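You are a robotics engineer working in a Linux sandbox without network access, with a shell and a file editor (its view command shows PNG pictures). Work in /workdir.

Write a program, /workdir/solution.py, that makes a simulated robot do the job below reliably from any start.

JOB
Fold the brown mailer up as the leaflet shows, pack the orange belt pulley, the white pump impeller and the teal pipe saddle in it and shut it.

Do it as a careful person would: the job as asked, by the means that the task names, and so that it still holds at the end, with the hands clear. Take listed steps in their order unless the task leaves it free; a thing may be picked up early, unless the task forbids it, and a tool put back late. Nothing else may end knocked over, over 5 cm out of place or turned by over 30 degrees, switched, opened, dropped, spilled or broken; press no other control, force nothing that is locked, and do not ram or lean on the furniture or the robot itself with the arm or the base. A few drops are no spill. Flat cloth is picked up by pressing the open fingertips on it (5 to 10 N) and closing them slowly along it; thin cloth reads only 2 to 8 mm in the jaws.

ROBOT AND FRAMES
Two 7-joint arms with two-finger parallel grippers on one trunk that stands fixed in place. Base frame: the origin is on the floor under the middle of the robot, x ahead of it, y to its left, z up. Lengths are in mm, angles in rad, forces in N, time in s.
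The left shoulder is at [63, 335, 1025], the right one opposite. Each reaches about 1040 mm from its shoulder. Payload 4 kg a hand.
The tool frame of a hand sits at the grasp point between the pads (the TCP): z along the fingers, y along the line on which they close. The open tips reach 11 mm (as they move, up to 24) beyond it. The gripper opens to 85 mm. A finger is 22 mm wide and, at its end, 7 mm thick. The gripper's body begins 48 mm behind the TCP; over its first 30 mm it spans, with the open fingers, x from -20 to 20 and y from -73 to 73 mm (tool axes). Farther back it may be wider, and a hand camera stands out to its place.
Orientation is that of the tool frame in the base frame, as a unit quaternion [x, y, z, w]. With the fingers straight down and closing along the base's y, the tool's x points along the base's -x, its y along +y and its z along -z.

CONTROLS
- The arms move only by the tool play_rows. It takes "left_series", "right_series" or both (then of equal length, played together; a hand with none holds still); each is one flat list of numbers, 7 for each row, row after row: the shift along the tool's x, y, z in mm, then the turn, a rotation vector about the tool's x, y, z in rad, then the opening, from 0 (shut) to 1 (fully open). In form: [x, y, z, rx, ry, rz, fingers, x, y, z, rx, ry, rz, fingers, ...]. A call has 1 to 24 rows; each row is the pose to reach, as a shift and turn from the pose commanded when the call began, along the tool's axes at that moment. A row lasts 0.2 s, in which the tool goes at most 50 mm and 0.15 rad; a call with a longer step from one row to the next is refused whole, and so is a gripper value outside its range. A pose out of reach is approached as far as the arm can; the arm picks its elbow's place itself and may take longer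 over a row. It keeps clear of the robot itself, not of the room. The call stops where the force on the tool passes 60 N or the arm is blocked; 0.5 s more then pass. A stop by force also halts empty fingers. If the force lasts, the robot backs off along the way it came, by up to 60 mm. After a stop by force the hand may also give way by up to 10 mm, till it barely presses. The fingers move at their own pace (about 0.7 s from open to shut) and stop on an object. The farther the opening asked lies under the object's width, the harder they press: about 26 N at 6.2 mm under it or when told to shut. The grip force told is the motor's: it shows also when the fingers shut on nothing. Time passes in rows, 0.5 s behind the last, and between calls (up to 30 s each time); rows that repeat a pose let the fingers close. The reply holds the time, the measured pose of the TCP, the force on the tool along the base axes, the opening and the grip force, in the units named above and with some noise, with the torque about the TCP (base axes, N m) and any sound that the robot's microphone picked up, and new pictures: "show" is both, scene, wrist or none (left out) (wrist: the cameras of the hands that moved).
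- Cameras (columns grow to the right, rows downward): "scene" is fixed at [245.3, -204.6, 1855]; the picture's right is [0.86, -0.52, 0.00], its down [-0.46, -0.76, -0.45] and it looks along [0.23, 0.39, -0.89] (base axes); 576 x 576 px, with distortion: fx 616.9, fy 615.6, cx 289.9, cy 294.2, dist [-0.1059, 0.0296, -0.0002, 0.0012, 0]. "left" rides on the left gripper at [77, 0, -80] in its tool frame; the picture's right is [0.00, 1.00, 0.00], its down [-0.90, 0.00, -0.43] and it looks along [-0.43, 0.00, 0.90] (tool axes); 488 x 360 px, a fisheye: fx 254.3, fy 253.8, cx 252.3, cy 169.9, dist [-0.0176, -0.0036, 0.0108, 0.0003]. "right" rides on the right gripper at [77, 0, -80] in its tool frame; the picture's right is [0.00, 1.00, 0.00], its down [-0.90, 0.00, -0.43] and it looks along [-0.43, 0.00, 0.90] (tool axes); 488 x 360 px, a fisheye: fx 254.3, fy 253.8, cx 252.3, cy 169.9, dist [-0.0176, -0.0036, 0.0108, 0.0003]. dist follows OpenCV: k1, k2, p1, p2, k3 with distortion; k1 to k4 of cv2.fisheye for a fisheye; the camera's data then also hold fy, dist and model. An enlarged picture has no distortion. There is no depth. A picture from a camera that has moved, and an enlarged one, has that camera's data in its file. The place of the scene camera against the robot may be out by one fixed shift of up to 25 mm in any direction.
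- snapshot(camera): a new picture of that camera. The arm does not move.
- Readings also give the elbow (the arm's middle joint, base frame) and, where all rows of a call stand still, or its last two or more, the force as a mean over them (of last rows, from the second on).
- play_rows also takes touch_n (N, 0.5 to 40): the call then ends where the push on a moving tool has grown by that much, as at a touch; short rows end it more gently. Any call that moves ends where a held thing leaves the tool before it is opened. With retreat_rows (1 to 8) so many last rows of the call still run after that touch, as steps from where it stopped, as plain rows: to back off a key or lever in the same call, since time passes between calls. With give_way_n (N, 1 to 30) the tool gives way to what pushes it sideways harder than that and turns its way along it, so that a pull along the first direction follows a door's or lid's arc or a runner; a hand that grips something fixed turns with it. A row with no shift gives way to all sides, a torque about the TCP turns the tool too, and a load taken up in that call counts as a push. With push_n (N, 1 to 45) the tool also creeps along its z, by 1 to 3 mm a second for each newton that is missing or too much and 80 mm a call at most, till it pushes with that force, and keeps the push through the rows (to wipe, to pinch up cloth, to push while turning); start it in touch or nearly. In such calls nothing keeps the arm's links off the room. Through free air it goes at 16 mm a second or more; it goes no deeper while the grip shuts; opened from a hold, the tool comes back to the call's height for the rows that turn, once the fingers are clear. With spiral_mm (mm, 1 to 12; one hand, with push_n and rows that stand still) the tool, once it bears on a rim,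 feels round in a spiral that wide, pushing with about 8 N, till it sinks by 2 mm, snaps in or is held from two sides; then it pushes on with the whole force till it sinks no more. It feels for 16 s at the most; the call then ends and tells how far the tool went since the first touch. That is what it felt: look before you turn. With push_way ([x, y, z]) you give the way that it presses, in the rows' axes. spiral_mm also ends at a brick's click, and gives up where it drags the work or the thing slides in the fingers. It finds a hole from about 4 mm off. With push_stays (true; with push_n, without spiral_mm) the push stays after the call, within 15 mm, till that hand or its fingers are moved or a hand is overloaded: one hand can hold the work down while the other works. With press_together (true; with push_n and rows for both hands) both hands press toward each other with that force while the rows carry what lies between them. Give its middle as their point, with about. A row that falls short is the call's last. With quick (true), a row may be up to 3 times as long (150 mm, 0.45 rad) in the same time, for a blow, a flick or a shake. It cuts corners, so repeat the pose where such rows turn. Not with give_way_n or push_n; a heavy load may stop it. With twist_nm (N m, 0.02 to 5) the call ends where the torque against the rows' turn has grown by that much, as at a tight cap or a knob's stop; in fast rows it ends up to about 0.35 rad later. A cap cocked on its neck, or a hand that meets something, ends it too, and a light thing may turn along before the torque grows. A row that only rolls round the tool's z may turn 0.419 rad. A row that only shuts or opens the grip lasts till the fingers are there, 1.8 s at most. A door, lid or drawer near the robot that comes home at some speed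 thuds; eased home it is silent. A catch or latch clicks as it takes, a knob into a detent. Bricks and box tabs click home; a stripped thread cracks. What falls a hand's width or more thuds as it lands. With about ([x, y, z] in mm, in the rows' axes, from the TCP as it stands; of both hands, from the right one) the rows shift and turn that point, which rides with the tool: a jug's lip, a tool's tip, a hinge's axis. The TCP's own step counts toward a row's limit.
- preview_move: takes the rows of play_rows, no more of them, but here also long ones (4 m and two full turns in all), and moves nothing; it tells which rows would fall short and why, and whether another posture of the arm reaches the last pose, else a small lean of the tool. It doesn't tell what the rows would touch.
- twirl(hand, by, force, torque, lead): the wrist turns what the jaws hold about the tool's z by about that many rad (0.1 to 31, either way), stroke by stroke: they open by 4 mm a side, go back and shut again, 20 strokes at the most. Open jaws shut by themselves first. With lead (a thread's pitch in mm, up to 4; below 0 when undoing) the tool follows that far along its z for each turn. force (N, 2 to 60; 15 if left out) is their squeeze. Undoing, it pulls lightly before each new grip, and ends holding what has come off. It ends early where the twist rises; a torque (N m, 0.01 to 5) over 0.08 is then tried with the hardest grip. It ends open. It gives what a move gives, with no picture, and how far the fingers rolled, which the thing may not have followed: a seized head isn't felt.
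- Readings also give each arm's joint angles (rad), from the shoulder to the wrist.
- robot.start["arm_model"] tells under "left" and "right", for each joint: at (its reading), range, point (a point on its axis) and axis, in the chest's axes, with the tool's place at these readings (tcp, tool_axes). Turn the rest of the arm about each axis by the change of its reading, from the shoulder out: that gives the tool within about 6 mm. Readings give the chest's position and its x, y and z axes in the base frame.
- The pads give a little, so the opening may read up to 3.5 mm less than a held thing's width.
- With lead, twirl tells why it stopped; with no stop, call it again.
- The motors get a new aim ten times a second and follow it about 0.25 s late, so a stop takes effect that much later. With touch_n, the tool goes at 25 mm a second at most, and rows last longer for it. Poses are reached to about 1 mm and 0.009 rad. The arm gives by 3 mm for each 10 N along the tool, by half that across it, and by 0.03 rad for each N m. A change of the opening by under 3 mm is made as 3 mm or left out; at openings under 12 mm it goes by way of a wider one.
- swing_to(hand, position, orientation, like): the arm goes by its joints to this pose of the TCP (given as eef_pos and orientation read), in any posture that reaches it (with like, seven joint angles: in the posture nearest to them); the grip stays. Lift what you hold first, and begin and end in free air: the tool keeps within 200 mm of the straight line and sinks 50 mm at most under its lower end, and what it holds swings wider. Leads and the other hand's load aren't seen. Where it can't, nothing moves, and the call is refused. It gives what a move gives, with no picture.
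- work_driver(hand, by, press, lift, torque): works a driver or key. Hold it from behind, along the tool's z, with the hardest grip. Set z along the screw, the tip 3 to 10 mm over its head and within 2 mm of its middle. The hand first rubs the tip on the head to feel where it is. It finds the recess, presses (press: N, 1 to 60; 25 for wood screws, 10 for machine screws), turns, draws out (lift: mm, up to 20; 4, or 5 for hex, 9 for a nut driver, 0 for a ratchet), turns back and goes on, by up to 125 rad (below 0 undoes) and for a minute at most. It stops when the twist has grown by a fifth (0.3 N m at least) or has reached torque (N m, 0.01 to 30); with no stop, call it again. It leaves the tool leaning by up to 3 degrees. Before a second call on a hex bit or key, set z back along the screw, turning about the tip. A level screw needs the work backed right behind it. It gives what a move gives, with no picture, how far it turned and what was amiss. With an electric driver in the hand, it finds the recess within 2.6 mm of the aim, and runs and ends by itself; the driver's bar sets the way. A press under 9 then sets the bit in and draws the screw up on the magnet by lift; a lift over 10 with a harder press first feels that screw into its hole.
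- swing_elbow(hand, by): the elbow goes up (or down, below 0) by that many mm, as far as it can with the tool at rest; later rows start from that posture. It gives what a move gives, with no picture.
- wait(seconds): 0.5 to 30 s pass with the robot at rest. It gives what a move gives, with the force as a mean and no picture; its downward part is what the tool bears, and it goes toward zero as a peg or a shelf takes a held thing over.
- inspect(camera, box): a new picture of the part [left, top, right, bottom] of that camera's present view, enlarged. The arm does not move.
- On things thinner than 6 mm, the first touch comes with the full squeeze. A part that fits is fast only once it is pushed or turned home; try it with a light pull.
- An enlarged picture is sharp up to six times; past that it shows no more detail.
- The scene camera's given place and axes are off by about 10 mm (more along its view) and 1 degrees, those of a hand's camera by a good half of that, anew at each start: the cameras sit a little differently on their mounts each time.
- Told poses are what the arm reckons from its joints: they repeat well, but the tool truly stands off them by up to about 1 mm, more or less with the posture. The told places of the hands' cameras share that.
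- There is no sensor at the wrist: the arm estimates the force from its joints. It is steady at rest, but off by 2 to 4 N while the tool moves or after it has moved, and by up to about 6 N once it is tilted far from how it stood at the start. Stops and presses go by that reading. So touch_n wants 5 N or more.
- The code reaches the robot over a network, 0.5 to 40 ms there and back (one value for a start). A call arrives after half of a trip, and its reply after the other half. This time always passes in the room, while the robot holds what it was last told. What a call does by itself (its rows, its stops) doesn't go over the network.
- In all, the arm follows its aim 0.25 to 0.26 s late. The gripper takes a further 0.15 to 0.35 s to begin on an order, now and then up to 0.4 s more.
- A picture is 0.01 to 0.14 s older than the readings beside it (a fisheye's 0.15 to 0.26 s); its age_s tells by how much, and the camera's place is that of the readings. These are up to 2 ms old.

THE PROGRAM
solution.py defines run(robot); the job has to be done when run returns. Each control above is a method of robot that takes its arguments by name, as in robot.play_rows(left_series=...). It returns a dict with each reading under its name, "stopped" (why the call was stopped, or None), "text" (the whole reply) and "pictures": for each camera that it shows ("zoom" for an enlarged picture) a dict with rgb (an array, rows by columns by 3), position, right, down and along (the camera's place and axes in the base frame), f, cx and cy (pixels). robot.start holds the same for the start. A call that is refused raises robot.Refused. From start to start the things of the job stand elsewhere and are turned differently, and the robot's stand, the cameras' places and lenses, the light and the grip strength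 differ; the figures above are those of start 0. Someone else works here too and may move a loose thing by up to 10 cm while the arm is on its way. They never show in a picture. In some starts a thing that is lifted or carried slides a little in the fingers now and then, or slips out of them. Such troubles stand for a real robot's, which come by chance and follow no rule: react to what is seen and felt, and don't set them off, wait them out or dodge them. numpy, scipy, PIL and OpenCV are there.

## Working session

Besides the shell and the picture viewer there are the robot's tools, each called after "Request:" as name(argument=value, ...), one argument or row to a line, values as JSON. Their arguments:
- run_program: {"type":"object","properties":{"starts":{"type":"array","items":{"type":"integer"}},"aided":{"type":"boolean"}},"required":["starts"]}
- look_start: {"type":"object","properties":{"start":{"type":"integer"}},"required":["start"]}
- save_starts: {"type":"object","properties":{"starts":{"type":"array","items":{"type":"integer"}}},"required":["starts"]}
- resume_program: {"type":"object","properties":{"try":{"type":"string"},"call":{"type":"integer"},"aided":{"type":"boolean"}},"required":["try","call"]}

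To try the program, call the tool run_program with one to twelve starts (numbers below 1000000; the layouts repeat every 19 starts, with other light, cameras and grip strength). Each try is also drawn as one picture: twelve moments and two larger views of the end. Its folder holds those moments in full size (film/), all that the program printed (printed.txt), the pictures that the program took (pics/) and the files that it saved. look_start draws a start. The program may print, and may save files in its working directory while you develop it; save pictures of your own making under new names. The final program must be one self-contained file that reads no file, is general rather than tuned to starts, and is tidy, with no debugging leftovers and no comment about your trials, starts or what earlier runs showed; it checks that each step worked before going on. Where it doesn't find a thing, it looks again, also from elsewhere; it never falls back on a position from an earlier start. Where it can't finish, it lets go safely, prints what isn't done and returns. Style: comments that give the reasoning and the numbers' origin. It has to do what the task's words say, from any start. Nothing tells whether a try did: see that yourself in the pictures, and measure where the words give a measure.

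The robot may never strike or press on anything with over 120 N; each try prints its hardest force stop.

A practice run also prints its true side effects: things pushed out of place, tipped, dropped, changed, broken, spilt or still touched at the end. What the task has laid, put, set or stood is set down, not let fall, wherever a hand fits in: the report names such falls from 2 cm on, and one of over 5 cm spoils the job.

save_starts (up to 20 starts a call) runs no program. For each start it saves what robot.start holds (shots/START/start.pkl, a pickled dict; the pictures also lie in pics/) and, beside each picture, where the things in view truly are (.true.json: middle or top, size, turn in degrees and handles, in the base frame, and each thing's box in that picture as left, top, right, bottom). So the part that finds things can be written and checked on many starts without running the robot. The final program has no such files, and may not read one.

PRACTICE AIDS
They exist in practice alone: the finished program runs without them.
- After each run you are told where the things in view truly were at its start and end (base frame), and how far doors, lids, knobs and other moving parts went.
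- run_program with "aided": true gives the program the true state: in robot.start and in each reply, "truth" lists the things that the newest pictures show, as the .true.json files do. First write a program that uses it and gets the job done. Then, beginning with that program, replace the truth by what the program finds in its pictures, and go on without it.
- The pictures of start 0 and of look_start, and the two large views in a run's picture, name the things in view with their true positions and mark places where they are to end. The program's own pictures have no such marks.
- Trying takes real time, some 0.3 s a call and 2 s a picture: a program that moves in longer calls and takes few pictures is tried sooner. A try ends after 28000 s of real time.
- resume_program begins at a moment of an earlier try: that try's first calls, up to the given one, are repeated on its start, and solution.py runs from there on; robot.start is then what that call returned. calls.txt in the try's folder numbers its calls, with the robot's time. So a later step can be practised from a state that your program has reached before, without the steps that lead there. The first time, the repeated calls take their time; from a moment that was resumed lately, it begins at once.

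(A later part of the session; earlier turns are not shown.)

```bash
cd /workdir && cat dev/aid.py dev/model.py dev/load.py cat.py; cat truth_tab.py; python3 truth_tab.py | head -40
```

```text
# ---- dev: truth and logging
import pickle
np.set_printoptions(precision=1, suppress=True, linewidth=200)
LOG=open('log.txt','w')
def log(*a): print(*a,file=LOG,flush=True)
def short_name(n):
    n=n.replace('brown mailer ','')
    return {'front wall':'front','back wall':'back','tuck flap':'tuck'}.get(n,n.replace('lid wing','wing').replace('outer wall','outer').replace('wall top','top').replace('inner wall','inner'))
class Spy:
    def __init__(s,robot,n0=0):
        s.r=robot; s.Refused=robot.Refused; s.start=dict(robot.start); s.T={}; s.seen=set(); s.n=n0; s.last=robot.start; s.minhh=1e9; s.minq=(9,''); s.minel=1e9
        if 'arm_model' not in s.start: s.start.update(MODEL)
        s.note(s.start)
    def note(s,r):
        if r.get('truth'): s.seen=set()
        for t in r.get('truth') or []: s.T[short_name(t['name'])]=t; s.seen.add(short_name(t['name']))
        if 'left_eef_pos' in r:
            s.last=r; P=[]
            for h in SIDE:
                ax=Rotation.from_quat(r[h+'_orientation']).as_matrix(); g=min(85,r[h+'_grip_width'])
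                P.append(Pose(r[h+'_eef_pos']+ax[:,2]*finger_reach(g),ax,g))
                q=np.array(r[h+'_joint angles']); lim=np.array(MODEL['arm_model'][h]['range'])
                mg=np.minimum(q-lim[:,0],lim[:,1]-q); s.minq=min(s.minq,(mg.min(),h[0]+str(mg.argmin()+1))); s.minel=min(s.minel,r[h+'_elbow'][2])
            s.P=P; s.minhh=min(s.minhh,hh_dist(*P))
            ex=[x for x in r['text'].split('\n') if not x.startswith(('clock','left_','right_','chest','left joints','right joints')) and 'as much as was asked' not in x]
            if ex: log('   #%d'%s.n,' '.join(ex)[:230])
        return r
    def __getattr__(s,name):
        def f(**k):
            s.n+=1
            return s.note(getattr(s.r,name)(**k))
        return f
    def mailer(s):
        T=s.T; m=T['brown mailer']; A={n:T[n]['now'] for n in CREASES if n in T}
        return Mailer([m['centre'][0],m['centre'][1],740.],m['yaw'],A)
    def st(s,tag,ref=None):
        m=s.mailer(); t=s.T['brown mailer']; ref=ref or m
        ab=lambda n:''.join(w[0] for w in n.split()) if ' ' in n else n
        a=' '.join('%s%s%.0f'%(ab(n),'=' if n in s.seen else '~',v) for n,v in m.angles.items() if abs(v)>1.5)
        hs=' '.join('%s%s f%s g%.0f'%(h[0].upper(),(m.axes.T@(P.tip-m.origin)).round(0).astype(int).tolist(),(m.axes.T@s.last[h+'_force']).round(0).astype(int).tolist(),s.last[h+'_grip_width']) for h,P in zip(SIDE,s.P)).replace(', ',',')
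        log('#%d'%s.n,tag,'|',a,'|',[int(x) for x in t['centre']],int(t['yaw']),t['tilt'],'|',hs,'| hh%.0f q%.2f%s el%.0f'%(s.minhh,*s.minq,s.minel))
        s.minhh=1e9; s.minq=(9,''); s.minel=1e9
MODEL={'arm_model': {'left': {'at': [-0.19565, 0.44436, -0.65939, 1.5029, 0.27768, 1.28945, 2.64784], 'range': [[-3.05433, 3.05433], [-2.19911, 2.19911], [-3.05433, 3.05433], [0.03491, 2.53073], [-3.05433, 3.05433], [-2.04204, 2.04204], [-3.05433, 3.05433]], 'point': [[60.0, 330.0, -128.4], [59.0, 335.3, 0.0], [146.4, 359.1, 189.9], [232.7, 371.1, 381.6], [406.5, 270.5, 325.3], [496.0, 222.1, 295.9], [495.9, 222.0, 128.5]], 'axis': [[0.0, 0.0, -1.0], [-0.1944, 0.9809, 0.0], [0.4217, 0.0836, 0.9029], [0.3888, 0.8829, -0.2634], [0.8458, -0.4554, -0.2778], [0.4741, 0.8805, -0.0001], [-0.0001, 0.0, -1.0]], 'slides': [False, False, False, False, False, False, False], 'tcp': [495.9, 222.0, -13.6], 'tool_axes': [[-1.0, 0.0002, 0.0001], [0.0002, 1.0, 0.0], [-0.0001, 0.0, -1.0]]}, 'right': {'at': [-0.08063, 0.525, -0.68626, 1.37061, 0.33179, 1.35944, 2.53265], 'range': [[-3.05433, 3.05433], [-2.19911, 2.19911], [-3.05433, 3.05433], [0.03491, 2.53073], [-3.05433, 3.05433], [-2.04204, 2.04204], [-3.05433, 3.05433]], 'point': [[60.0, -330.0, -128.4], [59.6, -335.4, 0.0], [164.2, -350.2, 182.1], [266.2, -353.5, 366.1], [430.5, -232.0, 324.8], [515.5, -172.7, 302.8], [515.8, -172.6, 135.3]], 'axis': [[0.0, 0.0, 1.0], [0.0806, 0.9967, 0.0], [-0.4996, 0.0404, -0.8653], [-0.4842, 0.8153, 0.3176], [-0.8033, -0.558, 0.2079], [-0.5707, 0.8212, -0.0011], [-0.0022, -0.0002, 1.0]], 'slides': [False, False, False, False, False, False, False], 'tcp': [516.1, -172.5, -6.7], 'tool_axes': [[-1.0, 0.0015, -0.0022], [0.0015, 1.0, 0.0002], [0.0022, 0.0002, -1.0]]}}, 'chest axes': [[1.0, 0.0, 0.0], [0.0, 1.0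, 0.0], [0.0, 0.0, 1.0]], 'chest position': [0.0, -0.1, 1024.8]}
import glob
for f in sorted(glob.glob('src/[a-y]_*.py'))+['dev/model.py','dev/geo.py']: exec(compile(open(f).read(),f,'exec'))
import pickle,json,time,sys
np.set_printoptions(precision=1, suppress=True, linewidth=200)
import sys,glob,cv2,numpy as np
# usage: cat.py run pattern cols size
run=sys.argv[1]
if run=='-': run=sorted(glob.glob('runs/*'))[-1]
elif not run.startswith('runs'): run=glob.glob('runs/%03d_*'%int(run))[0]
fs=sorted(sum([glob.glob(f'{run}/pics/{p}.png') for p in sys.argv[2].split(',')],[]))
cols=int(sys.argv[3]); w=int(sys.argv[4])
ims=[]
for f in fs:
    im=cv2.imread(f); im=(255*(im/255.)**0.75).astype(np.uint8); im=cv2.resize(im,(w,int(w*im.shape[0]/im.shape[1])),interpolation=cv2.INTER_AREA if w<im.shape[1] else cv2.INTER_CUBIC); cv2.putText(im,f.split('/')[-1][:-4],(5,15),0,0.5,(0,255,255),1); ims.append(im)
h=max(i.shape[0] for i in ims); ims=[cv2.copyMakeBorder(i,0,h-i.shape[0],0,0,0) for i in ims]
while len(ims)%cols: ims.append(ims[0]*0)
cv2.imwrite('pics/v.png',np.vstack([np.hstack(ims[i:i+cols]) for i in range(0,len(ims),cols)])); print(len(fs))
import json,glob,numpy as np,pickle
allp={}
for i in range(19):
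    T={}
    for c in ['scene','left','right']:
        for t in json.load(open(f'shots/{i}/pics/000_{c}.true.json'))['things']:
            T[t['name']]=t
    m=T['brown mailer']
    s=pickle.load(open(f'shots/{i}/start.pkl','rb'))
    print(i,m['centre'],m['size'],m['yaw'],m['foot_top_z'],[ (T[n]['centre'],T[n]['yaw']) if n in T else None for n in ['orange belt pulley','white pump impeller','teal pipe saddle']], s['chest position'], len(T))
    a=np.radians(m['yaw']);R=np.array([[np.cos(a),np.sin(a),0],[-np.sin(a),np.cos(a),0],[0,0,1]])
    for n,t in T.items():
        if 'pivot' in t:
            allp.setdefault(n,[]).append(np.r_[R@(np.array(t['centre'])-m['centre']),R@(np.array(t['pivot'])-m['centre']),R@np.array(t['axis']),(R@(np.array(t['handles'][0])-m['centre']) if 'handles' in t else np.zeros(3)),t['shut_open']])
        elif n not in ['brown mailer']:
            allp.setdefault(n,[]).append(np.array(t['size']))
np.set_printoptions(precision=1,suppress=True,linewidth=200)
for n,v in sorted(allp.items()):
    print(n,len(v),np.mean(v,0),'sd',np.std(v,0).max())
0 [462.0, 342.0, 741.0] [176.0, 103.0, 3.0] -117.0 [740.0, 743.0] [([661.0, -88.0, 752.0], 99.0), ([592.0, -99.0, 752.0], 99.0), ([524.0, -110.0, 752.0], 99.0)] [0.0, -0.0, 1024.9] 16
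1 [349.0, 47.0, 741.0] [176.0, 103.0, 3.0] -96.0 [740.0, 743.0] [([374.0, -289.0, 752.0], -56.0), ([431.0, -249.0, 752.0], -56.0), ([489.0, -210.0, 752.0], -56.0)] [0.1, 0.1, 1024.6] 16
2 [477.0, 189.0, 741.0] [176.0, 103.0, 3.0] -72.0 [740.0, 743.0] [([555.0, -273.0, 752.0], -44.0), ([604.0, -223.0, 752.0], -44.0), ([652.0, -173.0, 752.0], -44.0)] [-0.1, 0.1, 1024.7] 16
3 [453.0, 190.0, 741.0] [176.0, 103.0, 3.0] -115.0 [740.0, 743.0] [([531.0, -239.0, 752.0], 4.0), ([526.0, -169.0, 752.0], 4.0), ([522.0, -100.0, 752.0], 4.0)] [-0.1, 0.1, 1024.9] 16
4 [456.0, 70.0, 741.0] [176.0, 103.0, 3.0] -50.0 [740.0, 743.0] [([583.0, -349.0, 752.0], -7.0), ([592.0, -279.0, 752.0], -7.0), ([601.0, -211.0, 752.0], -7.0)] [-0.1, -0.1, 1024.9] 16
5 [444.0, 212.0, 741.0] [176.0, 103.0, 3.0] -93.0 [740.0, 743.0] [([442.0, -139.0, 752.0], -95.0), ([512.0, -146.0, 752.0], -95.0), ([581.0, -152.0, 752.0], -95.0)] [0.0, 0.1, 1024.8] 16
6 [447.0, 66.0, 741.0] [176.0, 103.0, 3.0] -102.0 [740.0, 743.0] [([626.0, -198.0, 752.0], 135.0), ([576.0, -248.0, 752.0], 135.0), ([527.0, -296.0, 752.0], 135.0)] [-0.1, 0.0, 1024.9] 16
7 [454.0, 176.0, 741.0] [176.0, 103.0, 3.0] -84.0 [740.0, 743.0] [([704.0, -168.0, 752.0], 92.0), ([634.0, -171.0, 752.0], 92.0), ([565.0, -173.0, 752.0], 92.0)] [-0.0, -0.1, 1024.8] 16
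8 [390.0, 113.0, 741.0] [176.0, 103.0, 3.0] -48.0 [740.0, 743.0] [([398.0, -281.0, 752.0], 48.0), ([346.0, -234.0, 752.0], 48.0), ([295.0, -187.0, 752.0], 48.0)] [-0.1, -0.1, 1024.9] 16
9 [430.0, 183.0, 741.0] [176.0, 103.0, 3.0] -43.0 [740.0, 743.0] [([416.0, -165.0, 752.0], 5.0), ([410.0, -96.0, 752.0], 5.0), ([403.0, -26.0, 752.0], 5.0)] [-0.1, -0.1, 1024.9] 16
10 [385.0, 143.0, 741.0] [176.0, 103.0, 3.0] -36.0 [740.0, 743.0] [([521.0, -115.0, 752.0], -172.0), ([530.0, -185.0, 752.0], -172.0), ([539.0, -254.0, 752.0], -172.0)] [0.1, 0.1, 1024.6] 16
11 [450.0, 6.0, 741.0] [176.0, 103.0, 3.0] -118.0 [740.0, 743.0] [([614.0, -311.0, 752.0], 89.0), ([545.0, -309.0, 752.0], 89.0), ([475.0, -307.0, 752.0], 89.0)] [0.2, 0.1, 1024.7] 16
12 [453.0, 98.0, 741.0] [176.0, 103.0, 3.0] -48.0 [740.0, 743.0] [([599.0, -322.0, 752.0], 25.0), ([570.0, -259.0, 752.0], 25.0), ([541.0, -196.0, 752.0], 25.0)] [0.1, -0.1, 1024.8] 16
13 [502.0, 78.0, 741.0] [176.0, 103.0, 3.0] -108.0 [740.0, 743.0] [([444.0, -357.0, 752.0], -32.0), ([481.0, -298.0, 752.0], -32.0), ([518.0, -239.0, 752.0], -32.0)] [-0.2, 0.0, 1024.8] 16
14 [416.0, 256.0, 741.0] [176.0, 103.0, 3.0] -104.0 [740.0, 743.0] [([597.0, -94.0, 752.0], -150.0), ([632.0, -155.0, 752.0], -150.0), ([667.0, -215.0, 752.0], -150.0)] [-0.0, 0.0, 1024.9] 16
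15 [479.0, 160.0, 741.0] [176.0, 103.0, 3.0] -87.0 [740.0, 743.0] [([561.0, -141.0, 752.0], -89.0), ([631.0, -139.0, 752.0], -89.0), ([701.0, -137.0, 752.0], -89.0)] [0.0, -0.1, 1024.8] 16
16 [432.0, 213.0, 741.0] [176.0, 103.0, 3.0] -121.0 [740.0, 743.0] [([469.0, -156.0, 752.0], -101.0), ([538.0, -169.0, 752.0], -101.0), ([606.0, -183.0, 752.0], -101.0)] [0.2, -0.0, 1024.8] 16
17 [423.0, 126.0, 741.0] [176.0, 103.0, 3.0] -130.0 [740.0, 743.0] [([446.0, -186.0, 752.0], -90.0), ([516.0, -186.0, 752.0], -90.0), ([585.0, -185.0, 752.0], -90.0)] [-0.0, 0.0, 1024.8] 16
18 [419.0, 194.0, 741.0] [176.0, 103.0, 3.0] -153.0 [740.0, 743.0] [([502.0, -338.0, 752.0], -11.0), ([516.0, -270.0, 752.0], -11.0), ([530.0, -202.0, 752.0], -11.0)] [-0.0, -0.2, 1024.7] 16
brown mailer back wall 19 [ 0.  85.6  0.   0.1 51.5  0.   1.  -0.   0.   0.   0.   0.  90.   0. ] sd 0.5550865273562814
brown mailer front wall 16 [  0.2 -85.4   0.    0.1 -51.5   0.   -1.    0.    0.    0.    0.    0.   90.    0. ] sd 0.6386508177382352
brown mailer inside 19 [132.  76.] sd 0.0
brown mailer left back ear 18 [-107.5   84.1    0.   -84.9   86.3    0.     0.     1.     0.  -124.2   80.4    0.    90.     0. ] sd 0.8483890613239212
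brown mailer left front ear 12 [-107.4  -84.     0.   -84.9  -86.4    0.     0.     1.     0.  -124.3  -80.3    0.    90.     0. ] sd 0.9368531937410176
brown mailer left inner wall 9 [-196.4    0.2    0.  -163.1    0.3    0.     0.     1.     0.  -222.3    0.2    0.    90.     0. ] sd 1.224927275854068
brown mailer left lid wing 14 [-101.8  169.1    0.   -76.7  167.9    0.     0.     1.     0.  -127.8  178.3    0.    90.     0. ] sd 1.0019022051541513
brown mailer left outer wall 17 [-122.3   -0.1    0.   -88.3   -0.     0.     0.     1.     0.     0.     0.     0.    90.     0. ] sd 0.6842809103562328
brown mailer left wall top 15 [-159.9   -0.1    0.  -156.2    0.     0.     0.     1.     0.     0.     0.     0.    90.     0. ] sd 1.0027211010007844
brown mailer lid 18 [  0.1 169.4   0.    0.  119.5   0.    1.   -0.    0.    0.    0.    0.   90.    0. ] sd 0.884712914422952
brown mailer right back ear 16 [107.7  84.    0.   85.   86.1   0.   -0.   -1.    0.  124.5  80.3   0.   90.    0. ] sd 0.6588834546247472
brown mailer right front ear 7 [108.  -83.8   0.   85.1 -86.1   0.    0.   -1.    0.  124.7 -79.8   0.   90.    0. ] sd 0.7494372839210589
brown mailer right inner wall 7 [196.4   0.6   0.  163.4   0.3   0.    0.   -1.    0.  222.2   0.6   0.   90.    0. ] sd 1.1406916833541396
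brown mailer right lid wing 8 [102.5 168.7   0.   77.3 167.8   0.   -0.   -1.    0.  128.3 178.1   0.   90.    0. ] sd 1.0052948973583493
brown mailer right outer wall 11 [122.5  -0.    0.   88.4   0.1   0.    0.   -1.    0.    0.    0.    0.   90.    0. ] sd 0.7699469152239582
brown mailer right wall top 5 [160.    0.2   0.  156.4   0.2   0.    0.   -1.    0.    0.    0.    0.   90.    0. ] sd 1.0377845097269944
brown mailer tuck flap 5 [  0.7 249.8   0.    0.9 219.    0.    1.   -0.    0.    0.9 272.4   0.   90.    0. ] sd 1.1900754061143064
grey order tray 12 [ 90. 220.   8.] sd 0.0
orange belt pulley 19 [46. 46. 16.] sd 0.0
teal pipe saddle 19 [52. 23. 16.] sd 0.0
white pump impeller 19 [48. 48. 16.] sd 0.0
```

View /workdir/start0/pics/000_scene.png

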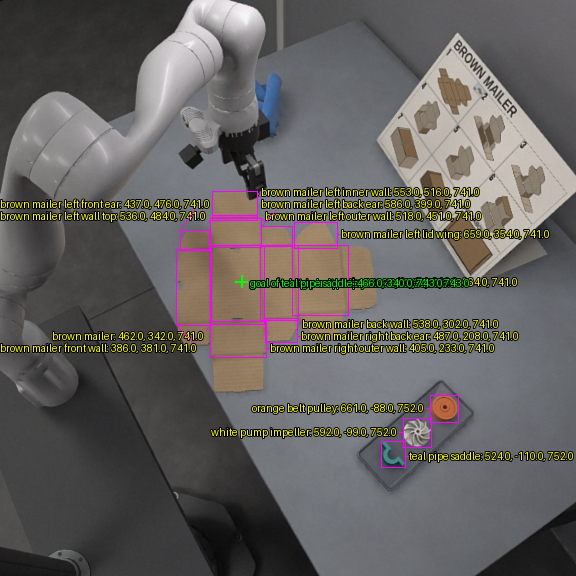

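```bash
cd /workdir && for i in 8 16 17 18 19 20 22 23 24; do echo "## e$i"; cat dev/e$i.py; done | cut -c1-220; ls runs | tr '\n' ' '
```

```text
## e8
def run(robot):
    p=Proto(robot,32,{'right':0,'left':0}); h=p.h
    b=Mailer([360,160,740],-90); grip=h.aim['right']; ax=-b.axes[:,0]; f0=63
    grip=hinged(hinged(grip,b.at(0,FLOOR_V,1.5),ax,-139),b.at(0,-FLOOR_V,1.5),ax,-(0.38*139-139))
    def walk(phi,psi): return hinged(hinged(grip,b.at(0,-FLOOR_V,1.5),ax,psi-phi-f0),b.at(0,FLOOR_V,1.5),ax,phi)
    for i in range(9):
        h.wait(5); log(i*5+20,h.now['right_force'],h.now['right_moment'])
    h.move('left',h.aim['left'].back(30),h.aim['left'].back(30).moved([0,200,100])); p.st('off')
    h.move('right',*[walk(a,np.interp(a,[0,84,139],[75,100,f0+0.38*139])) for a in span(139,0,6)],step=15); p.st('down')
    for i in range(3): h.wait(20); p.st('w')
## e16
def run(robot):
    p=Proto(robot,56,{'right':0,'left':76}); h=p.h
    h.aim['left']=h.aim['left'].back(-11)
    h.move('right',h.aim['right'].moved([0,-60,100]))
    overbend(p,'front',142,p.att(42,-65,180),-30,r=60,w=15)
    for wall in ('front','back'): ear(p,'right',wall,160)
    h.move('left',h.aim['left'].back(60))
    park(p,'right',90)
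    hold_chain(p,'right')
    for wall in ('front','back'): ear(p,'left',wall,160)
    h.move('right',h.aim['right'].back(60)); p.shot(); p.st('end')
    park(p,'right',90)
    h.fly({'right':p.pose((300,0,200),0,0,-90)},900)
    side(p,'right',nudge=False)
## e17
def run(robot):
    p=Proto(robot,79,{'right':0,'left':76}); h=p.h
    h.move('left',h.aim['left'].back(60),loose=True)
    park(p,'right',90)
    hold_chain(p,'right')
    for wall in ('front','back'): ear(p,'left',wall,160)
    h.move('right',h.aim['right'].back(60),loose=True); p.shot(); p.st('end')
    park(p,'right',90)
    h.fly({'right':p.pose((300,0,200),0,0,-90)},900)
    side(p,'right',shots=True,nudge=True)
    p.shot()
## e18
def run(robot):
    p=Proto(robot,122,{'right':64,'left':0}); h=p.h
    side3(p,'right',h.aim['left'],True,False)
    p.shot()
## e19
def run(robot):
    p=Proto(robot,137,{'right':30,'left':30}); h=p.h; k=dict(loose=True); b=p.box
    A=turn(b.axes[:,0]*12*DEG)@p.att(0,0,-90)
    T=lambda z:Pose(b.at(84,-5,z),A,0)
    h.move('right',T(100),T(100),T(100),T(78)); p.st('over')
    for z in (72,69,66,63,60,57):
        h.move('right',T(z),T(z),step=2,**k); p.st('z%d'%z)
    h.move('right',T(130),**k); p.st('off')
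    p.shot('right')
## e20
def run(robot):
    p=Proto(robot,145,{'right':0,'left':30}); h=p.h; k=dict(loose=True); b=p.box
    h.fly({'left':p.pose((-300,0,200),0,0,-90)},930)
    park(p,'right',90); park(p,'left',-90)
    grip=pinch_front(p,'right')
    side3(p,'left',grip)
    press_top(p,'left'); p.shot()
    h.fly({'left':p.pose((-300,0,200),0,0,-90)},930)
    grip=pinch_front(p,'right')
    wing(p,'left'); p.shot()
    h.move('right',grip.jaws(30),grip.jaws(30),grip.jaws(30),grip.jaws(30).back(60),**k)
    park(p,'left',90); h.fly({'right':p.pose((300,0,200),0,0,-90)},930)
    grip=pinch_front(p,'left')
    wing(p,'right')
    h.move('left',grip.jaws(30),grip.jaws(30),grip.jaws(30),grip.jaws(30).back(60),**k)
    park(p,'right',90); park(p,'left',90); p.shot(); p.st('end')
## e22
def run(robot):
    p=Proto(robot,179,{'right':30,'left':0}); h=p.h; b=p.box
    h.go({'left':[h.aim['left'].moved(b.axes@[-200,-20,60])],'right':[h.aim['right'].moved(b.axes@[150,0,90]).jaws(0)]})
    hold_side2(p,'right')
    tuck_pinch(p,'left'); p.shot()
    wing2(p,'left'); p.shot()
    leave(p,'right'); hold_side2(p,'left')
    wing2(p,'right'); p.shot(); p.st('end')
## e23
def run(robot):
    p=Proto(robot,179,{'right':30,'left':0}); h=p.h; b=p.box
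    h.go({'left':[h.aim['left'].moved(b.axes@[-200,-20,60])],'right':[h.aim['right'].moved(b.axes@[150,0,90]).jaws(0)]})
    grip=pinch_side(p,'right')
    grip=grip.moved([45,-20,0]); h.move('right',grip,step=10); p.st('moved')
    tuck_pinch(p,'left')
    wing2(p,'left'); p.shot()
    unpinch(p,'right',grip); grip=pinch_side(p,'left')
    wing2(p,'right'); p.shot(); unpinch(p,'left',grip)
    hold_top(p,'left')
    close2(p,'right')
## e24
def run(robot):
    p=Proto(robot,225,{'right':0,'left':0}); h=p.h; b=p.box; h.aim['left']=h.aim['left'].moved(-UP*13)
    close3(p,'right')
002_start4 003_start15 004_start15 005_start15 006_start15 007_start15 008_start15 009_start15 010_start0 011_start15 012_start15 013_start17 014_start15 015_start17 016_start10 017_start15 018_start15 019_start15 020_start15 021_start15 022_start15 023_start15 024_start15 025_start15 026_start15 027_start15 028_start15 029_start15 030_start15 031_start15 032_start15 033_start15 034_start15 035_start15 036_start15 037_start15 038_start15 039_start15 040_start15 041_start15 042_start15 043_start15 044_start15 045_start15 046_start15 047_start15 048_start15 049_start15 050_start15 051_start15 052_start15 053_start15 054_start15 055_start15 056_start19 056_start20 057_start19 057_start27 057_start28 057_start29 057_start36 057_start37 
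```

```bash
cd /workdir && cut -c1-210 runs/019*/log.txt | head -30; echo; cut -c1-250 runs/044*/log.txt | head -50
```

```text
#23 carried | front=63 | [361, 159, 742] -90 0 | R[29,-70,38] f[-2,1,1] g3 L[-41,240,19] f[2,1,-1] g0 | hh43 q0.52 el1262
#24 hold | front=63 | [361, 159, 742] -90 0 | R[29,-70,38] f[-2,2,1] g3 L[-37,240,4] f[-4,-5,13] g0 | hh272 q0.52 el1255
#25 walk15 | front=60 back=4 lid=3 | [362, 158, 758] -91 9 | R[29,-64,64] f[0,0,-2] g3 L[-41,238,4] f[-3,-5,12] g0 | hh259 q0.58 el1255
#26 walk30 | front=58 back=8 lid=8 tuck=2 | [365, 159, 774] -91 18 | R[30,-57,90] f[2,-5,0] g3 L[-40,236,4] f[-2,-3,12] g0 | hh243 q0.68 el1255
#27 walk60 | front=36 back=48 lid=4 | [384, 159, 788] -91 53 | R[30,-31,130] f[2,-6,3] g3 L[-40,219,4] f[-1,0,11] g0 | hh202 q0.93 el1255
#28 walk90 | front=15 back=85 | [410, 159, 793] -91 85 | R[30,5,144] f[2,-3,4] g3 L[-39,193,4] f[-1,0,11] g0 | hh154 q0.92 el1255
#29 walk120 | front=-7 back=117 | [438, 158, 787] -91 118 | R[30,40,131] f[1,-1,8] g3 L[-40,165,4] f[-1,0,11] g0 | hh84 q0.58 el1223
#30 walk139 | front=-18 back=136 | [452, 158, 777] -91 136 | R[30,57,109] f[2,0,10] g3 L[-39,151,4] f[-1,0,11] g0 | hh48 q0.29 el1140
#32 w15 | front=-18 back=136 | [452, 158, 777] -91 137 | R[30,57,109] f[2,0,11] g3 L[-39,151,4] f[-1,0,11] g0 | hh48 q0.29 el1140
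#33 back84 | front=34 back=83 | [408, 159, 793] -91 83 | R[29,13,140] f[2,0,5] g3 L[-39,195,4] f[-1,0,11] g0 | hh114 q0.59 el1230
#34 off | front=34 back=84 | [407, 159, 793] -91 84 | R[29,13,140] f[1,-1,6] g3 L[-250,192,123] f[1,0,-1] g0 | hh215 q0.59 el1230
#36 down | front=86 back=67 | [358, 159, 741] -91 0 | R[30,-53,42] f[1,-1,3] g3 L[-251,241,123] f[0,1,-1] g0 | hh326 q0.68 el1285
#37 carried | front=86 back=68 | [436, 159, 741] -91 0 | R[30,-53,43] f[0,-4,7] g3 L[-250,162,123] f[0,2,-1] g0 | hh284 q0.68 el1285
#38 relax | front=46 back=68 | [440, 157, 741] -92 0 | R[30,-80,31] f[-2,0,3] g3 L[-255,154,123] f[1,2,-1] g0 | hh362 q0.50 el1285
#39 free | front=46 back=68 | [440, 157, 741] -92 0 | R[45,-121,71] f[-2,0,-2] g30 L[-255,154,123] f[0,1,-1] g0 | hh384 q0.44 el1285

#123 touch | front=90 back=83 rfe=91 rbe=87 ro=54 rt=62 ri=29 lfe=93 lbe=92 | [445, 160, 741] -91 0 | R[113,0,58] f[-2,1,-2] g71 L[-42,-52,39] f[0,1,5] g3 | hh132 q0.33l4 el1126
#124 65 | front=90 back=83 rfe=91 rbe=87 ro=63 rt=52 ri=27 lfe=93 lbe=92 | [445, 160, 742] -91 0 | R[92,1,75] f[2,1,-3] g71 L[-42,-52,39] f[0,1,5] g3 | hh114 q0.33l4 el1167
#125 90 | front=90 back~83 lid=8 rfe=91 rbe=89 ro=87 rt=51 ri=26 lfe=93 lbe=92 | [445, 160, 741] -91 0 | R[69,1,76] f[-1,0,-2] g71 L[-42,-52,39] f[0,1,4] g3 | hh89 q0.32l4 el1219
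#127 l25 | front=90 back=83 lid=8 rfe=91 rbe=89 ro=88 rt=64 ri=30 lfe=93 lbe=92 | [445, 160, 741] -91 0 | R[62,0,60] f[-1,-1,-1] g64 L[-42,-52,39] f[-1,0,4] g3 | hh72 q0.33l4 el1315
#128 l0 | front=90 back=83 lid=8 rfe=91 rbe=89 ro=89 rt=85 ri=40 lfe=93 lbe=92 | [445, 160, 741] -91 0 | R[62,0,40] f[0,0,2] g56 L[-42,-52,39] f[-1,0,4] g3 | hh44 q0.33l4 el1301
#130 g44 | front=90 back=83 lid~8 rfe=91 rbe=90 ro=89 rt=91 ri=51 lfe=93 lbe=92 | [445, 160, 741] -91 0 | R[69,1,29] f[-1,0,1] g44 L[-42,-52,39] f[-1,0,4] g3 | hh48 q0.33l4 el1300
#131 g30 | front=90 back=84 lid~8 rfe=90 rbe=90 ro=89 rt=92 ri=65 lfe=93 lbe=92 | [445, 159, 741] -91 0 | R[75,0,26] f[-3,-2,-1] g30 L[-43,-52,39] f[0,0,5] g3 | hh54 q0.33l4 el1302
#132 g18 | front=90 back=84 lid~8 rfe=89 rbe=89 ro=89 rt=88 ri=78 lfe=93 lbe=92 | [445, 159, 741] -91 0 | R[79,1,24] f[-3,-2,5] g22 L[-43,-52,39] f[0,0,5] g3 | hh58 q0.33l4 el1304
#133 g14 | front=90 back=84 lid~8 rfe=89 rbe=89 ro=89 rt=81 ri=88 lfe=93 lbe=92 | [445, 159, 741] -91 0 | R[80,1,24] f[-6,-3,4] g19 L[-43,-52,39] f[0,1,4] g3 | hh60 q0.33l4 el1306
#134 shut | front=90 back=84 lid~8 rfe=90 rbe=90 ro=90 rt=71 ri=109 lfe=93 lbe=92 | [445, 159, 741] -91 0 | R[85,1,24] f[-3,-3,4] g9 L[-42,-52,39] f[1,1,5] g3 | hh64 q0.33l4 el1305
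#136 open | front=90 back~84 lid=8 rfe=90 rbe=90 ro=90 rt=76 ri=103 lfe=93 lbe=92 | [445, 159, 741] -91 0 | R[84,-17,101] f[0,-2,-1] g30 L[-42,-52,39] f[1,1,5] g3 | hh42 q0.33l4 el1344
#137 free | front=90 back~84 lid=8 rfe=90 rbe=90 ro=90 rt=77 ri=103 lfe=93 lbe=92 | [445, 159, 741] -91 0 | R[84,-17,100] f[0,-2,-1] g30 L[-61,-53,95] f[1,0,-1] g30 | hh77 q0.37l4 el1343
```

```bash
cd /workdir && cut -c1-250 runs/043*/log.txt | head -50; echo; cut -c1-230 runs/04[0-2]*/log.txt | grep -iE "front1|rel|ear" | head -30
```

```text
#134 down3 | front=90 back=87 rfe=90 rbe=90 ro=90 rt=68 ri=112 lfe=93 lbe=92 | [445, 159, 742] -91 0 | R[84,1,22] f[-4,-3,2] g9 L[-43,-52,39] f[2,1,1] g3 | hh64 q0.33l4 el1302
#135 down6 | front=90 back=87 rfe=90 rbe=90 ro=90 rt=69 ri=112 lfe=93 lbe=92 | [445, 160, 742] -91 0 | R[85,1,22] f[-2,-5,7] g9 L[-42,-52,39] f[2,1,0] g3 | hh64 q0.33l4 el1302
#136 down10 | front=90 back=87 rfe=90 rbe=90 ro=90 rt=69 ri=111 lfe=93 lbe=92 | [445, 160, 742] -91 0 | R[85,1,22] f[0,-6,15] g9 L[-42,-52,39] f[1,1,0] g3 | hh64 q0.33l4 el1302
#137 down14 | front=90 back=87 rfe=90 rbe=90 ro=90 rt=69 ri=111 lfe=93 lbe=92 | [445, 160, 742] -91 0 | R[85,1,21] f[2,-7,20] g9 L[-42,-52,39] f[1,1,0] g3 | hh63 q0.33l4 el1302
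#139 16 | front=90 back=87 rfe=90 rbe=90 ro=90 rt=69 ri=109 lfe=93 lbe=92 | [445, 160, 742] -91 0 | R[86,2,12] f[1,-1,-2] g16 L[-42,-52,39] f[1,1,1] g3 | hh61 q0.33l4 el1298
#140 30 | front=90 back=87 rfe=89 rbe=90 ro=89 rt=68 ri=103 lfe=93 lbe=92 | [445, 160, 742] -91 0 | R[86,1,12] f[1,-1,-1] g30 L[-42,-52,39] f[1,1,0] g3 | hh60 q0.33l4 el1298

#89 left front ear 100 | front~73 back~86 lid~8 rfe=92 rbe=90 lfe=98 lbe=-36 | [445, 157, 742] -91 0 | R[174,16,3] f[4,-5,13] g86 L[-84,-15,21] f[-1,0,-2] g0 | hh184 q0.48l4 el1189
#90 left front ear 160 | front=72 back=86 lid~8 rfe=92 rbe=90 lfe=161 lbe=-36 | [444, 157, 742] -91 0 | R[174,17,3] f[4,-5,13] g86 L[-49,-32,20] f[-1,3,-2] g0 | hh152 q0.51l4 el1185
#92 rel | front~72 back~86 lid~8 rfe=91 rbe=90 lfe=93 lbe=-36 | [444, 157, 742] -91 0 | R[174,17,3] f[4,-5,13] g86 L[-156,-35,34] f[1,2,-1] g0 | hh152 q0.51l4 el1184
#95 left back ear 100 | front~72 back~86 lid~8 rfe=91 rbe=90 lfe=93 lbe=97 | [444, 157, 742] -91 0 | R[174,17,3] f[4,-5,14] g86 L[-85,7,13] f[-1,1,-1] g0 | hh184 q0.68l4 el1165
#96 left back ear 160 | front~72 back=82 lid~8 rfe=91 rbe=90 lfe=93 lbe=158 | [444, 157, 742] -91 0 | R[174,17,3] f[4,-5,14] g86 L[-53,27,13] f[1,2,1] g0 | hh153 q0.70l4 el1172
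#98 rel | front~72 back~82 lid~8 rfe=91 rbe=90 lfe=93 lbe=92 | [444, 157, 742] -91 0 | R[174,17,3] f[4,-5,14] g86 L[-157,30,27] f[1,2,-1] g0 | hh153 q0.70l4 el1172
```

```bash
cd /workdir && cut -c1-210 runs/018*/log.txt | head -20; cut -c1-210 runs/017*/log.txt | head -20; echo; cut -c1-250 runs/046*/log.txt | head -34
```

```text
#23 carried | front=63 | [360, 159, 742] -90 0 | R[29,-70,38] f[-1,2,1] g3 L[-35,239,17] f[2,1,-3] g0 | hh43 q0.52 el1294
#24 hold | front=63 | [360, 159, 742] -90 0 | R[29,-69,38] f[-1,3,0] g3 L[-35,240,2] f[-1,-6,15] g0 | hh241 q0.52 el1285
#25 walk15 | front=60 back=5 lid=3 | [361, 159, 757] -91 9 | R[30,-64,64] f[-1,1,-1] g3 L[-39,239,2] f[-1,-6,15] g0 | hh232 q0.59 el1285
#26 walk30 | front=59 back=8 lid=8 tuck=2 | [364, 159, 774] -91 18 | R[30,-57,90] f[-1,-7,-2] g3 L[-39,236,2] f[0,-3,14] g0 | hh219 q0.68 el1286
#27 walk60 | front=35 back=50 lid=4 | [383, 159, 788] -91 54 | R[30,-30,131] f[1,-6,2] g3 L[-38,219,2] f[0,-2,13] g0 | hh158 q0.93 el1286
#28 walk90 | front=15 back=86 | [410, 158, 793] -91 86 | R[30,5,144] f[2,-4,6] g3 L[-39,192,2] f[0,-2,13] g0 | hh69 q0.92 el1286
   #29 right hand out of reach, approached as far as the arm can: row 10 (row 10: the arm would meet the other arm; short by 7.0 mm and 0.017 rad)
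#6 caged |  | [479, 160, 741] -87 0 | R[123,126,0] f[0,-4,2] g0 L[-125,125,0] f[1,0,3] g0 | hh117 q0.41 el1205
#7 dragged |  | [417, 163, 741] -90 0 | R[126,121,0] f[1,1,4] g0 L[-121,121,0] f[1,3,2] g0 | hh116 q0.79 el1259
#9 ready |  | [416, 163, 742] -90 0 | R[42,-113,32] f[0,0,-1] g50 L[-31,1,12] f[0,0,-1] g0 | hh71 q0.46 el1286
#11 under |  | [416, 163, 741] -90 0 | R[34,-90,0] f[-1,1,-2] g50 L[-31,1,2] f[-1,-3,12] g0 | hh51 q0.46 el1320
#14 lift20 | front=12 | [419, 163, 741] -89 0 | R[33,-94,13] f[0,-4,-4] g40 L[-31,1,2] f[-1,0,12] g0 | hh55 q0.46 el1334
#15 lift45 | front=34 | [423, 162, 741] -87 0 | R[28,-89,31] f[-1,-7,-2] g28 L[-31,0,3] f[1,3,10] g0 | hh51 q0.46 el1346
#16 lift65 | front=57 | [423, 162, 741] -87 0 | R[28,-69,38] f[-2,-5,-2] g17 L[-31,0,3] f[1,3,10] g0 | hh34 q0.46 el1349
#18 pinch | front=63 | [422, 162, 741] -88 0 | R[29,-70,38] f[-1,0,3] g4 L[-31,-1,2] f[2,2,10] g0 | hh38 q0.46 el1348
#21 off | front=63 | [422, 161, 742] -89 0 | R[30,-69,38] f[-2,1,2] g3 L[-33,-5,87] f[2,0,-2] g0 | hh43 q0.53 el1348

[0.599, 0.695, -0.543, 1.504, 0.632, 0.998, 1.763] [0.009, 0.298, -0.522, 1.724, 0.159, 1.162, -0.592]
[-1.021, 0.539, -1.063, 1.719, 0.508, 1.189, 2.978] [-0.73, 0.305, -0.422, 1.696, 0.133, 1.162, -2.854]
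#156 pinched | front=90 back=89 lid=7 rfe=90 rbe=89 ro=90 rt=94 ri=85 lfe=93 lbe=92 | [445, 158, 742] -91 0 | R[45,-50,38] f[0,-2,-1] g3 L[-330,-20,231] f[0,-1,-2] g0 | hh73 q0.05l7 el1335
#157 lifted | front=90 back=89 lid=7 rfe=90 rbe=89 ro=90 rt=94 ri=85 lfe~93 lbe~92 | [445, 156, 760] -91 12 | R[52,-50,46] f[-2,-2,-1] g3 L[-264,1,12] f[2,2,-1] g0 | hh310 q0.62r4 el1186
#158 under | front=90 back=89 lid~7 rfe=90 rbe=89 ro=90 rt=94 ri=85 lfe~93 lbe~92 | [444, 156, 760] -91 12 | R[52,-50,46] f[-2,-1,-2] g3 L[-214,1,12] f[0,1,1] g0 | hh261 q0.62r4 el1196
#159 down | front=90 back=89 lid~7 rfe=90 rbe=89 ro=90 rt=94 ri=85 lfe~93 lbe~92 lo=25 lt=7 li=6 | [445, 158, 742] -91 0 | R[45,-50,38] f[-2,-2,1] g3 L[-201,1,56] f[0,1,0] g0 | hh237 q0.72l7 el1232
#160 up | front=90 back~89 lid=6 rfe=90 rbe=89 ro=90 rt=94 ri=85 lfe~93 lbe~92 lo=90 lt=37 li=13 | [446, 157, 741] -91 0 | R[45,-51,38] f[2,0,2] g3 L[-47,-1,109] f[-2,1,0] g0 | hh94 q0.58l4 el1285
#161 pre | front=90 back=89 lid~6 rfe=90 rbe~89 ro=90 rt=94 ri=86 lfe=89 lbe=90 lo=89 lt=98 li=41 | [446, 159, 742] -91 0 | R[45,-51,38] f[-2,-2,1] g3 L[-45,3,40] f[3,-1,1] g0 | hh63 q0.27l7 el1337
#163 back | front=90 back=89 lid~6 rfe=90 rbe=89 ro=90 rt=94 ri=86 lfe~89 lbe~89 lo=49 lt=55 li=21 | [445, 158, 742] -91 0 | R[45,-50,38] f[0,-1,4] g3 L[-130,0,125] f[2,2,-1] g0 | hh64 q0.27l7 el1306
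#164 away | front=90 back=89 lid~6 rfe=90 rbe=89 ro=90 rt=94 ri=86 lfe~89 lbe~89 lo=49 lt=55 li=21 | [445, 158, 742] -91 0 | R[45,-50,38] f[0,-1,3] g3 L[-177,0,81] f[0,3,0] g64 | hh201 q0.79r4 el1266
#165 touch | front=90 back~89 lid~6 rfe=90 rbe~89 ro=90 rt=94 ri=86 lfe=89 lbe=89 lo=54 lt=67 li=23 | [445, 158, 742] -91 0 | R[45,-50,38] f[-1,-1,2] g3 L[-112,0,58] f[2,2,0] g69 | hh134 q0.67l4 el1254
#166 65 | front=90 back~89 lid~6 rfe=90 rbe~89 ro=90 rt=94 ri=86 lfe=89 lbe=89 lo=63 lt=58 li=22 | [445, 158, 742] -91 0 | R[45,-50,38] f[-1,-3,3] g3 L[-92,0,75] f[-1,2,-1] g69 | hh117 q0.64l4 el1269
#167 90 | front=90 back~89 lid~6 rfe=90 rbe~89 ro=90 rt=94 ri=86 lfe=89 lbe=89 lo=88 lt=56 li=21 | [445, 158, 742] -91 0 | R[46,-50,38] f[-1,-3,2] g3 L[-68,0,76] f[0,2,-1] g69 | hh92 q0.56l4 el1294
#168 l25 | front=90 back~89 lid~6 rfe=90 rbe~89 ro=90 rt=94 ri=86 lfe=89 lbe=89 lo=88 lt=70 li=24 | [445, 158, 742] -91 0 | R[45,-50,38] f[-1,-1,-1] g3 L[-61,1,59] f[0,1,-1] g64 | hh74 q0.39l4 el1337
#169 l0 | front=90 back=89 lid~6 rfe=90 rbe~89 ro=90 rt=94 ri=86 lfe=90 lbe=90 lo=88 lt=93 li=32 | [445, 158, 742] -91 0 | R[46,-50,38] f[1,-2,3] g3 L[-63,0,40] f[1,1,-2] g58 | hh46 q-0.01l7 el1337
#170 g44 | front=90 back=89 lid~6 rfe=90 rbe~89 ro=90 rt=94 ri=86 lfe=90 lbe=90 lo=90 lt=99 li=42 | [445, 158, 741] -91 0 | R[45,-50,38] f[-1,-2,5] g3 L[-69,0,29] f[2,3,0] g44 | hh50 q0.11l7 el1337
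#171 g30 | front=90 back~89 lid~6 rfe=90 rbe=89 ro=90 rt=94 ri=86 lfe=90 lbe=90 lo=90 lt=99 li=57 | [445, 158, 742] -91 0 | R[45,-50,38] f[-3,-1,3] g3 L[-76,1,26] f[1,1,-1] g29 | hh57 q0.24l7 el1337
#172 g18 | front=90 back~89 lid~6 rfe=90 rbe=89 ro=90 rt=94 ri=86 lfe=89 lbe=89 lo=89 lt=92 li=72 | [445, 159, 741] -91 0 | R[46,-50,38] f[-1,-2,2] g3 L[-79,1,24] f[5,0,2] g23 | hh61 q0.28l4 el1337
#173 g14 | front=90 back~89 lid~6 rfe=90 rbe=89 ro=90 rt=94 ri=86 lfe=89 lbe=89 lo=89 lt=80 li=88 | [445, 159, 741] -91 0 | R[45,-50,38] f[-3,-2,1] g3 L[-81,1,25] f[4,1,2] g19 | hh63 q0.28l4 el1337
#174 shut | front=90 back~89 lid~6 rfe=90 rbe~89 ro=90 rt=94 ri=86 lfe=90 lbe=90 lo=90 lt=71 li=109 | [445, 158, 741] -91 0 | R[45,-50,38] f[-2,-2,1] g3 L[-85,1,25] f[2,-2,8] g9 | hh67 q0.28l4 el1337
#175 open | front=90 back~89 lid~6 rfe=90 rbe=89 ro=90 rt=94 ri=86 lfe=90 lbe~90 lo=90 lt=80 li=99 | [445, 158, 742] -91 0 | R[46,-50,38] f[0,-2,4] g3 L[-85,-17,101] f[1,-1,-2] g30 | hh46 q0.24l7 el1337
#176 free | front~90 back~89 lid~6 rfe=90 rbe~89 ro=90 rt=94 ri=86 lfe=90 lbe=90 lo=90 lt=80 li=99 | [445, 158, 741] -91 0 | R[64,-50,95] f[0,-1,1] g30 L[-86,-17,100] f[1,0,-2] g30 | hh80 q0.24l7 el1370
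   #178 heard: click
#178 pressed | front~90 back~89 lid=5 rfe=90 rbe~89 ro=90 rt=94 ri=86 lfe=90 lbe=90 lo=90 lt=95 li=85 | [445, 158, 742] -91 0 | R[64,-51,95] f[-1,-2,1] g30 L[-84,-4,72] f[0,-5,26] g0 | hh79 q0.30l4 el1369
#179 off | front=90 back~89 lid=5 rfe=90 rbe=90 ro=90 rt=94 ri=86 lfe~90 lbe~90 lo~90 lt=95 li~85 | [445, 158, 742] -91 0 | R[64,-50,95] f[-1,-1,1] g30 L[-84,-5,130] f[2,0,-1] g0 | hh75 q0.23l7 el1369
#184 pinched | front=90 back=89 lid=5 rfe=90 rbe=90 ro=90 rt=94 ri=86 lfe=90 lbe~90 lo~90 lt~95 li=85 | [445, 158, 742] -91 0 | R[45,-50,38] f[-2,-4,-2] g3 L[-300,0,200] f[3,0,-1] g0 | hh282 q0.75l7 el1337
#187 left wing 40 | front=90 back~89 lid~5 rfe=90 rbe=90 ro=90 rt=93 ri=86 lfe~90 lbe=90 lw=30 lo=90 lt=94 li=85 | [444, 158, 742] -90 0 | R[45,-51,38] f[-1,-4,0] g3 L[-112,33,96] f[0,4,1] g0 | hh165 q0.20l6 el1220
#188 left wing 100 | front=91 back~89 lid~5 rfe=90 rbe~90 ro=90 rt=93 ri=86 lfe=90 lbe=90 lw=96 lo=90 lt=94 li=85 | [445, 157, 743] -91 1 | R[45,-50,38] f[1,-3,0] g3 L[-77,3,100] f[-3,1,1] g0 | hh121 q0.57l4 el1313
#189 left wing 140 | front=90 back~89 lid=5 rfe=90 rbe~90 ro=90 rt=93 ri=86 lfe~90 lbe=90 lw=145 lo=90 lt=94 li=85 | [446, 157, 742] -92 0 | R[45,-50,38] f[-1,-2,2] g3 L[-50,17,103] f[0,1,2] g0 | hh100 q0.45l4 el1328
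#190 left wing 165 | front=90 back~89 lid=3 rfe=90 rbe=89 ro=90 rt=93 ri=86 lfe~90 lbe=89 lw=172 lo~90 lt=94 li=85 | [446, 157, 742] -91 0 | R[44,-51,38] f[-2,-1,0] g3 L[-36,34,108] f[0,0,0] g0 | hh91 q0.42l4 el1335
#192 rel | front=90 back=89 lid~3 rfe=90 rbe=89 ro=90 rt=93 ri=86 lfe~90 lbe=90 lw=102 lo=90 lt=94 li~85 | [445, 158, 742] -91 0 | R[45,-50,38] f[0,-2,0] g3 L[-150,20,111] f[-1,2,-1] g0 | hh91 q0.42l4 el1287
[-0.276, 0.892, 0.393, 1.663, -0.922, 1.573, -1.995] [-0.756, 0.319, -0.466, 1.691, 0.157, 1.169, 0.272]
#202 pinched | front=90 back=89 lid=11 rfe=90 rbe~89 ro~90 rt~93 ri=88 lfe=90 lbe=89 lw=102 lo=90 lt=91 li=88 | [471, 150, 741] -101 0 | R[293,25,200] f[0,-1,-1] g0 L[-40,-86,37] f[1,1,-1] g0 | hh207 q0.08l6 el1287
#205 right wing 40 | front=90 back~89 lid~11 rfe~90 rbe=90 ro=90 rt=91 ri=88 lfe=90 lbe~89 lw=102 lo=90 lt=91 li=88 | [459, 154, 741] -111 0 | R[105,59,93] f[0,-1,-3] g0 L[-25,-79,37] f[1,1,-1] g0 | hh176 q0.33l4 el1063
```

```bash
cd /workdir
cat dev/t9.py | head -40; cut -c1-230 runs/055*/log.txt | tail -22
```

```text
exec(open('dev/pk.py').read())
ims=[]
for s in (19,27,28,29,36,37):
    P,cams=pictures(f'057_start{s}'); S=state(f'057_start{s}')
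    for h in SIDE: cams[h].mount=S['cameras'][h].mount
    m=fit(P[2:],Mailer([*S['box'].origin[:2],740],S['box'].yaw),cameras=list(cams.values()),levels=(3,1))
    e=front_edge(P,m,120); R=Room(P,m,e)
    print(s,m.origin,round(m.yaw,1),'edge',S['edge'],e,[c.mount for c in cams.values()])
    for n in PARTS:
        T=S['T'][n]; print('   ',n[:5],[((r[0]-T['centre'])[:2].round().tolist(),round((r[1]-T['yaw']+90)%180-90) if 'teal' in n else '') if r else None for r in (find_part(p,n,[500,-200],250,760) for p in (P[0],P[2],P[3],P[4]))])
    im=cv2.cvtColor(np.clip(R.distance*4+40*(R.distance>0),0,255).astype(np.uint8),8)
    for c in m.corners(): cv2.polylines(im,[cv2.convexHull(np.int32(R.cells(c)[:,::-1]))],True,(0,120,255))
    im[int((e-100)/4)]=(255,0,0); ims.append(im[::-1,::-1])
sheet(ims,3,k=1.4)
#229 swung | front=90 back=90 lid=5 tuck=68 rw=89 rt=92 lfe=90 lw=90 lo=90 lt=93 li=86 | [490, 138, 742] -91 0 | R[13,22,212] f[-1,-4,0] g54 L[-92,0,68] f[0,-6,30] g0 | hh76 q0.46r6 el1246
#230 (9.700000000000003, 112, 42, 0, 0) gap42 | front=90 back=90 lid=11 tuck=109 rw=89 rt=92 lfe=90 lw=90 lo=90 lt=93 li=86 | [490, 138, 741] -91 0 | R[12,19,147] f[-1,-3,2] g42 L[-92,0,68] f[1,-5,30] g0 | hh57 q0.49r7 el1270
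#231 (30, 114, 42, 5) gap45 | front=90 back=91 lid=27 tuck=114 rw=89 rt=92 lfe=90 lw=90 lo=90 lt=93 li=86 | [490, 138, 741] -91 0 | R[12,-1,125] f[-2,-1,3] g45 L[-92,1,68] f[0,-5,29] g0 | hh41 q0.36r7 el1294
#232 (50, 115, 42, 15) gap49 | front=90 back=91 lid=47 tuck=114 rw=89 rt=92 lfe=90 lw=90 lo=90 lt=93 li=86 | [490, 138, 741] -91 0 | R[12,-13,100] f[-3,-2,1] g51 L[-92,1,68] f[0,-5,29] g0 | hh44 q0.15r7 el1316
#235 (56, 115, 41, 18) gap50 | front=90 back=91 lid=53 tuck=114 rw=89 rt=92 ri=87 lfe=90 lw=90 lo=90 lt=93 li=86 | [490, 138, 741] -91 0 | R[12,-15,93] f[-1,-4,1] g51 L[-92,1,68] f[0,-4,29] g0 | hh49 q0.08r7 el1318
#236 (62, 114, 38, 18) gap51 | front=90 back=91 lid=58 tuck=113 rw=89 rt=92 ri=87 lfe=90 lw=90 lo=90 lt=93 li=86 | [490, 138, 741] -91 0 | R[12,-16,88] f[-1,-4,3] g51 L[-92,1,68] f[0,-4,29] g0 | hh49 q0.10r7 el1319
#237 (68, 110, 32, 15) gap53 | front=90 back=91 lid=64 tuck=107 rw=89 rt=92 ri=88 lfe=90 lw=90 lo=90 lt=93 li=86 | [490, 138, 741] -91 0 | R[12,-18,83] f[-4,-3,3] g55 L[-92,1,68] f[1,-4,29] g0 | hh45 q0.15r7 el1312
#240 (74, 104, 22, 8) gap57 | front=90 back=91 lid=71 tuck=104 rw=89 ro=90 rt=92 ri=88 lfe=90 lw=90 lo=90 lt=93 li~86 | [491, 138, 741] -91 0 | R[12,-19,80] f[-1,-6,3] g58 L[-92,0,68] f[1,-4,29] g0 | hh35 q0.29r7 el1296
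#241 (80, 98, 12, 0) gap78 | front=90 back=90 lid=76 tuck=101 rw=89 ro=90 rt=91 ri=88 lfe=90 lw=90 lo=90 lt=93 li~86 | [491, 137, 741] -91 0 | R[12,-9,76] f[0,-3,2] g80 L[-93,1,68] f[0,-3,28] g0 | hh25 q0.43r7 el1263
#242 85 | front=90 back=91 lid=83 tuck=96 rw=89 ro=90 rt=91 ri=88 lfe=90 lw=90 lo=90 lt=93 li~86 | [490, 137, 741] -91 0 | R[12,-34,76] f[-1,-1,3] g80 L[-93,2,68] f[0,-3,29] g0 | hh35 q0.38r7 el1278
#243 let | front=90 back=91 lid=83 tuck=96 rw=89 ro=90 rt=91 ri=88 lfe=90 lw=90 lo=90 lt=93 li~86 | [490, 137, 741] -91 0 | R[11,-36,104] f[-1,-3,-1] g79 L[-93,2,68] f[0,-3,29] g0 | hh36 q0.40r7 el1289
#244 over | front=90 back=91 lid=83 tuck=96 rw=89 ro=90 rt=91 ri=88 lfe=90 lw=90 lo=90 lt=93 li~86 | [491, 137, 741] -91 0 | R[12,-30,102] f[1,-3,-1] g0 L[-93,1,68] f[0,-3,29] g0 | hh36 q0.40r7 el1288
#245 top85 | front=90 back=91 lid=84 tuck=95 rw=89 ro=90 rt=91 ri=88 lfe=90 lw=90 lo=90 lt=93 li~86 | [491, 137, 741] -91 0 | R[12,-33,79] f[1,-1,0] g0 L[-93,1,68] f[0,-3,29] g0 | hh33 q0.39r7 el1281
#246 top90 | front=89 back=91 lid=89 tuck=90 rw=89 ro=90 rt=91 ri=88 lfe=90 lw=90 lo=90 lt=93 li~86 | [491, 137, 741] -91 0 | R[12,-33,71] f[-1,-2,2] g0 L[-93,1,68] f[0,-3,29] g0 | hh33 q0.39r7 el1278
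#247 top94 | front=89 back=91 lid=92 tuck=88 rw=89 ro=90 rt=91 ri=88 lfe=90 lw=90 lo=90 lt=93 li~86 | [491, 137, 741] -91 0 | R[12,-34,67] f[-1,-5,6] g0 L[-93,1,68] f[0,-3,28] g0 | hh33 q0.38r7 el1277
#249 rel | front=89 back=91 lid=92 tuck=88 rw=89 ro=90 rt=91 ri=88 lfe=90 lw=90 lo=90 lt=93 li~86 | [491, 137, 741] -92 0 | R[12,-34,131] f[-3,-1,0] g0 L[-93,0,68] f[0,-2,28] g0 | hh33 q0.38r7 el1277
#251 end | front=89 back=91 lid=92 tuck=88 rw=89 ro=90 rt=91 ri=88 lfe=90 lw=90 lo=90 lt=93 li~86 | [490, 137, 741] -91 0 | R[11,-32,130] f[-2,-2,0] g0 L[-118,-1,156] f[0,-1,-2] g0 | hh58 q0.41r7 el1299
```

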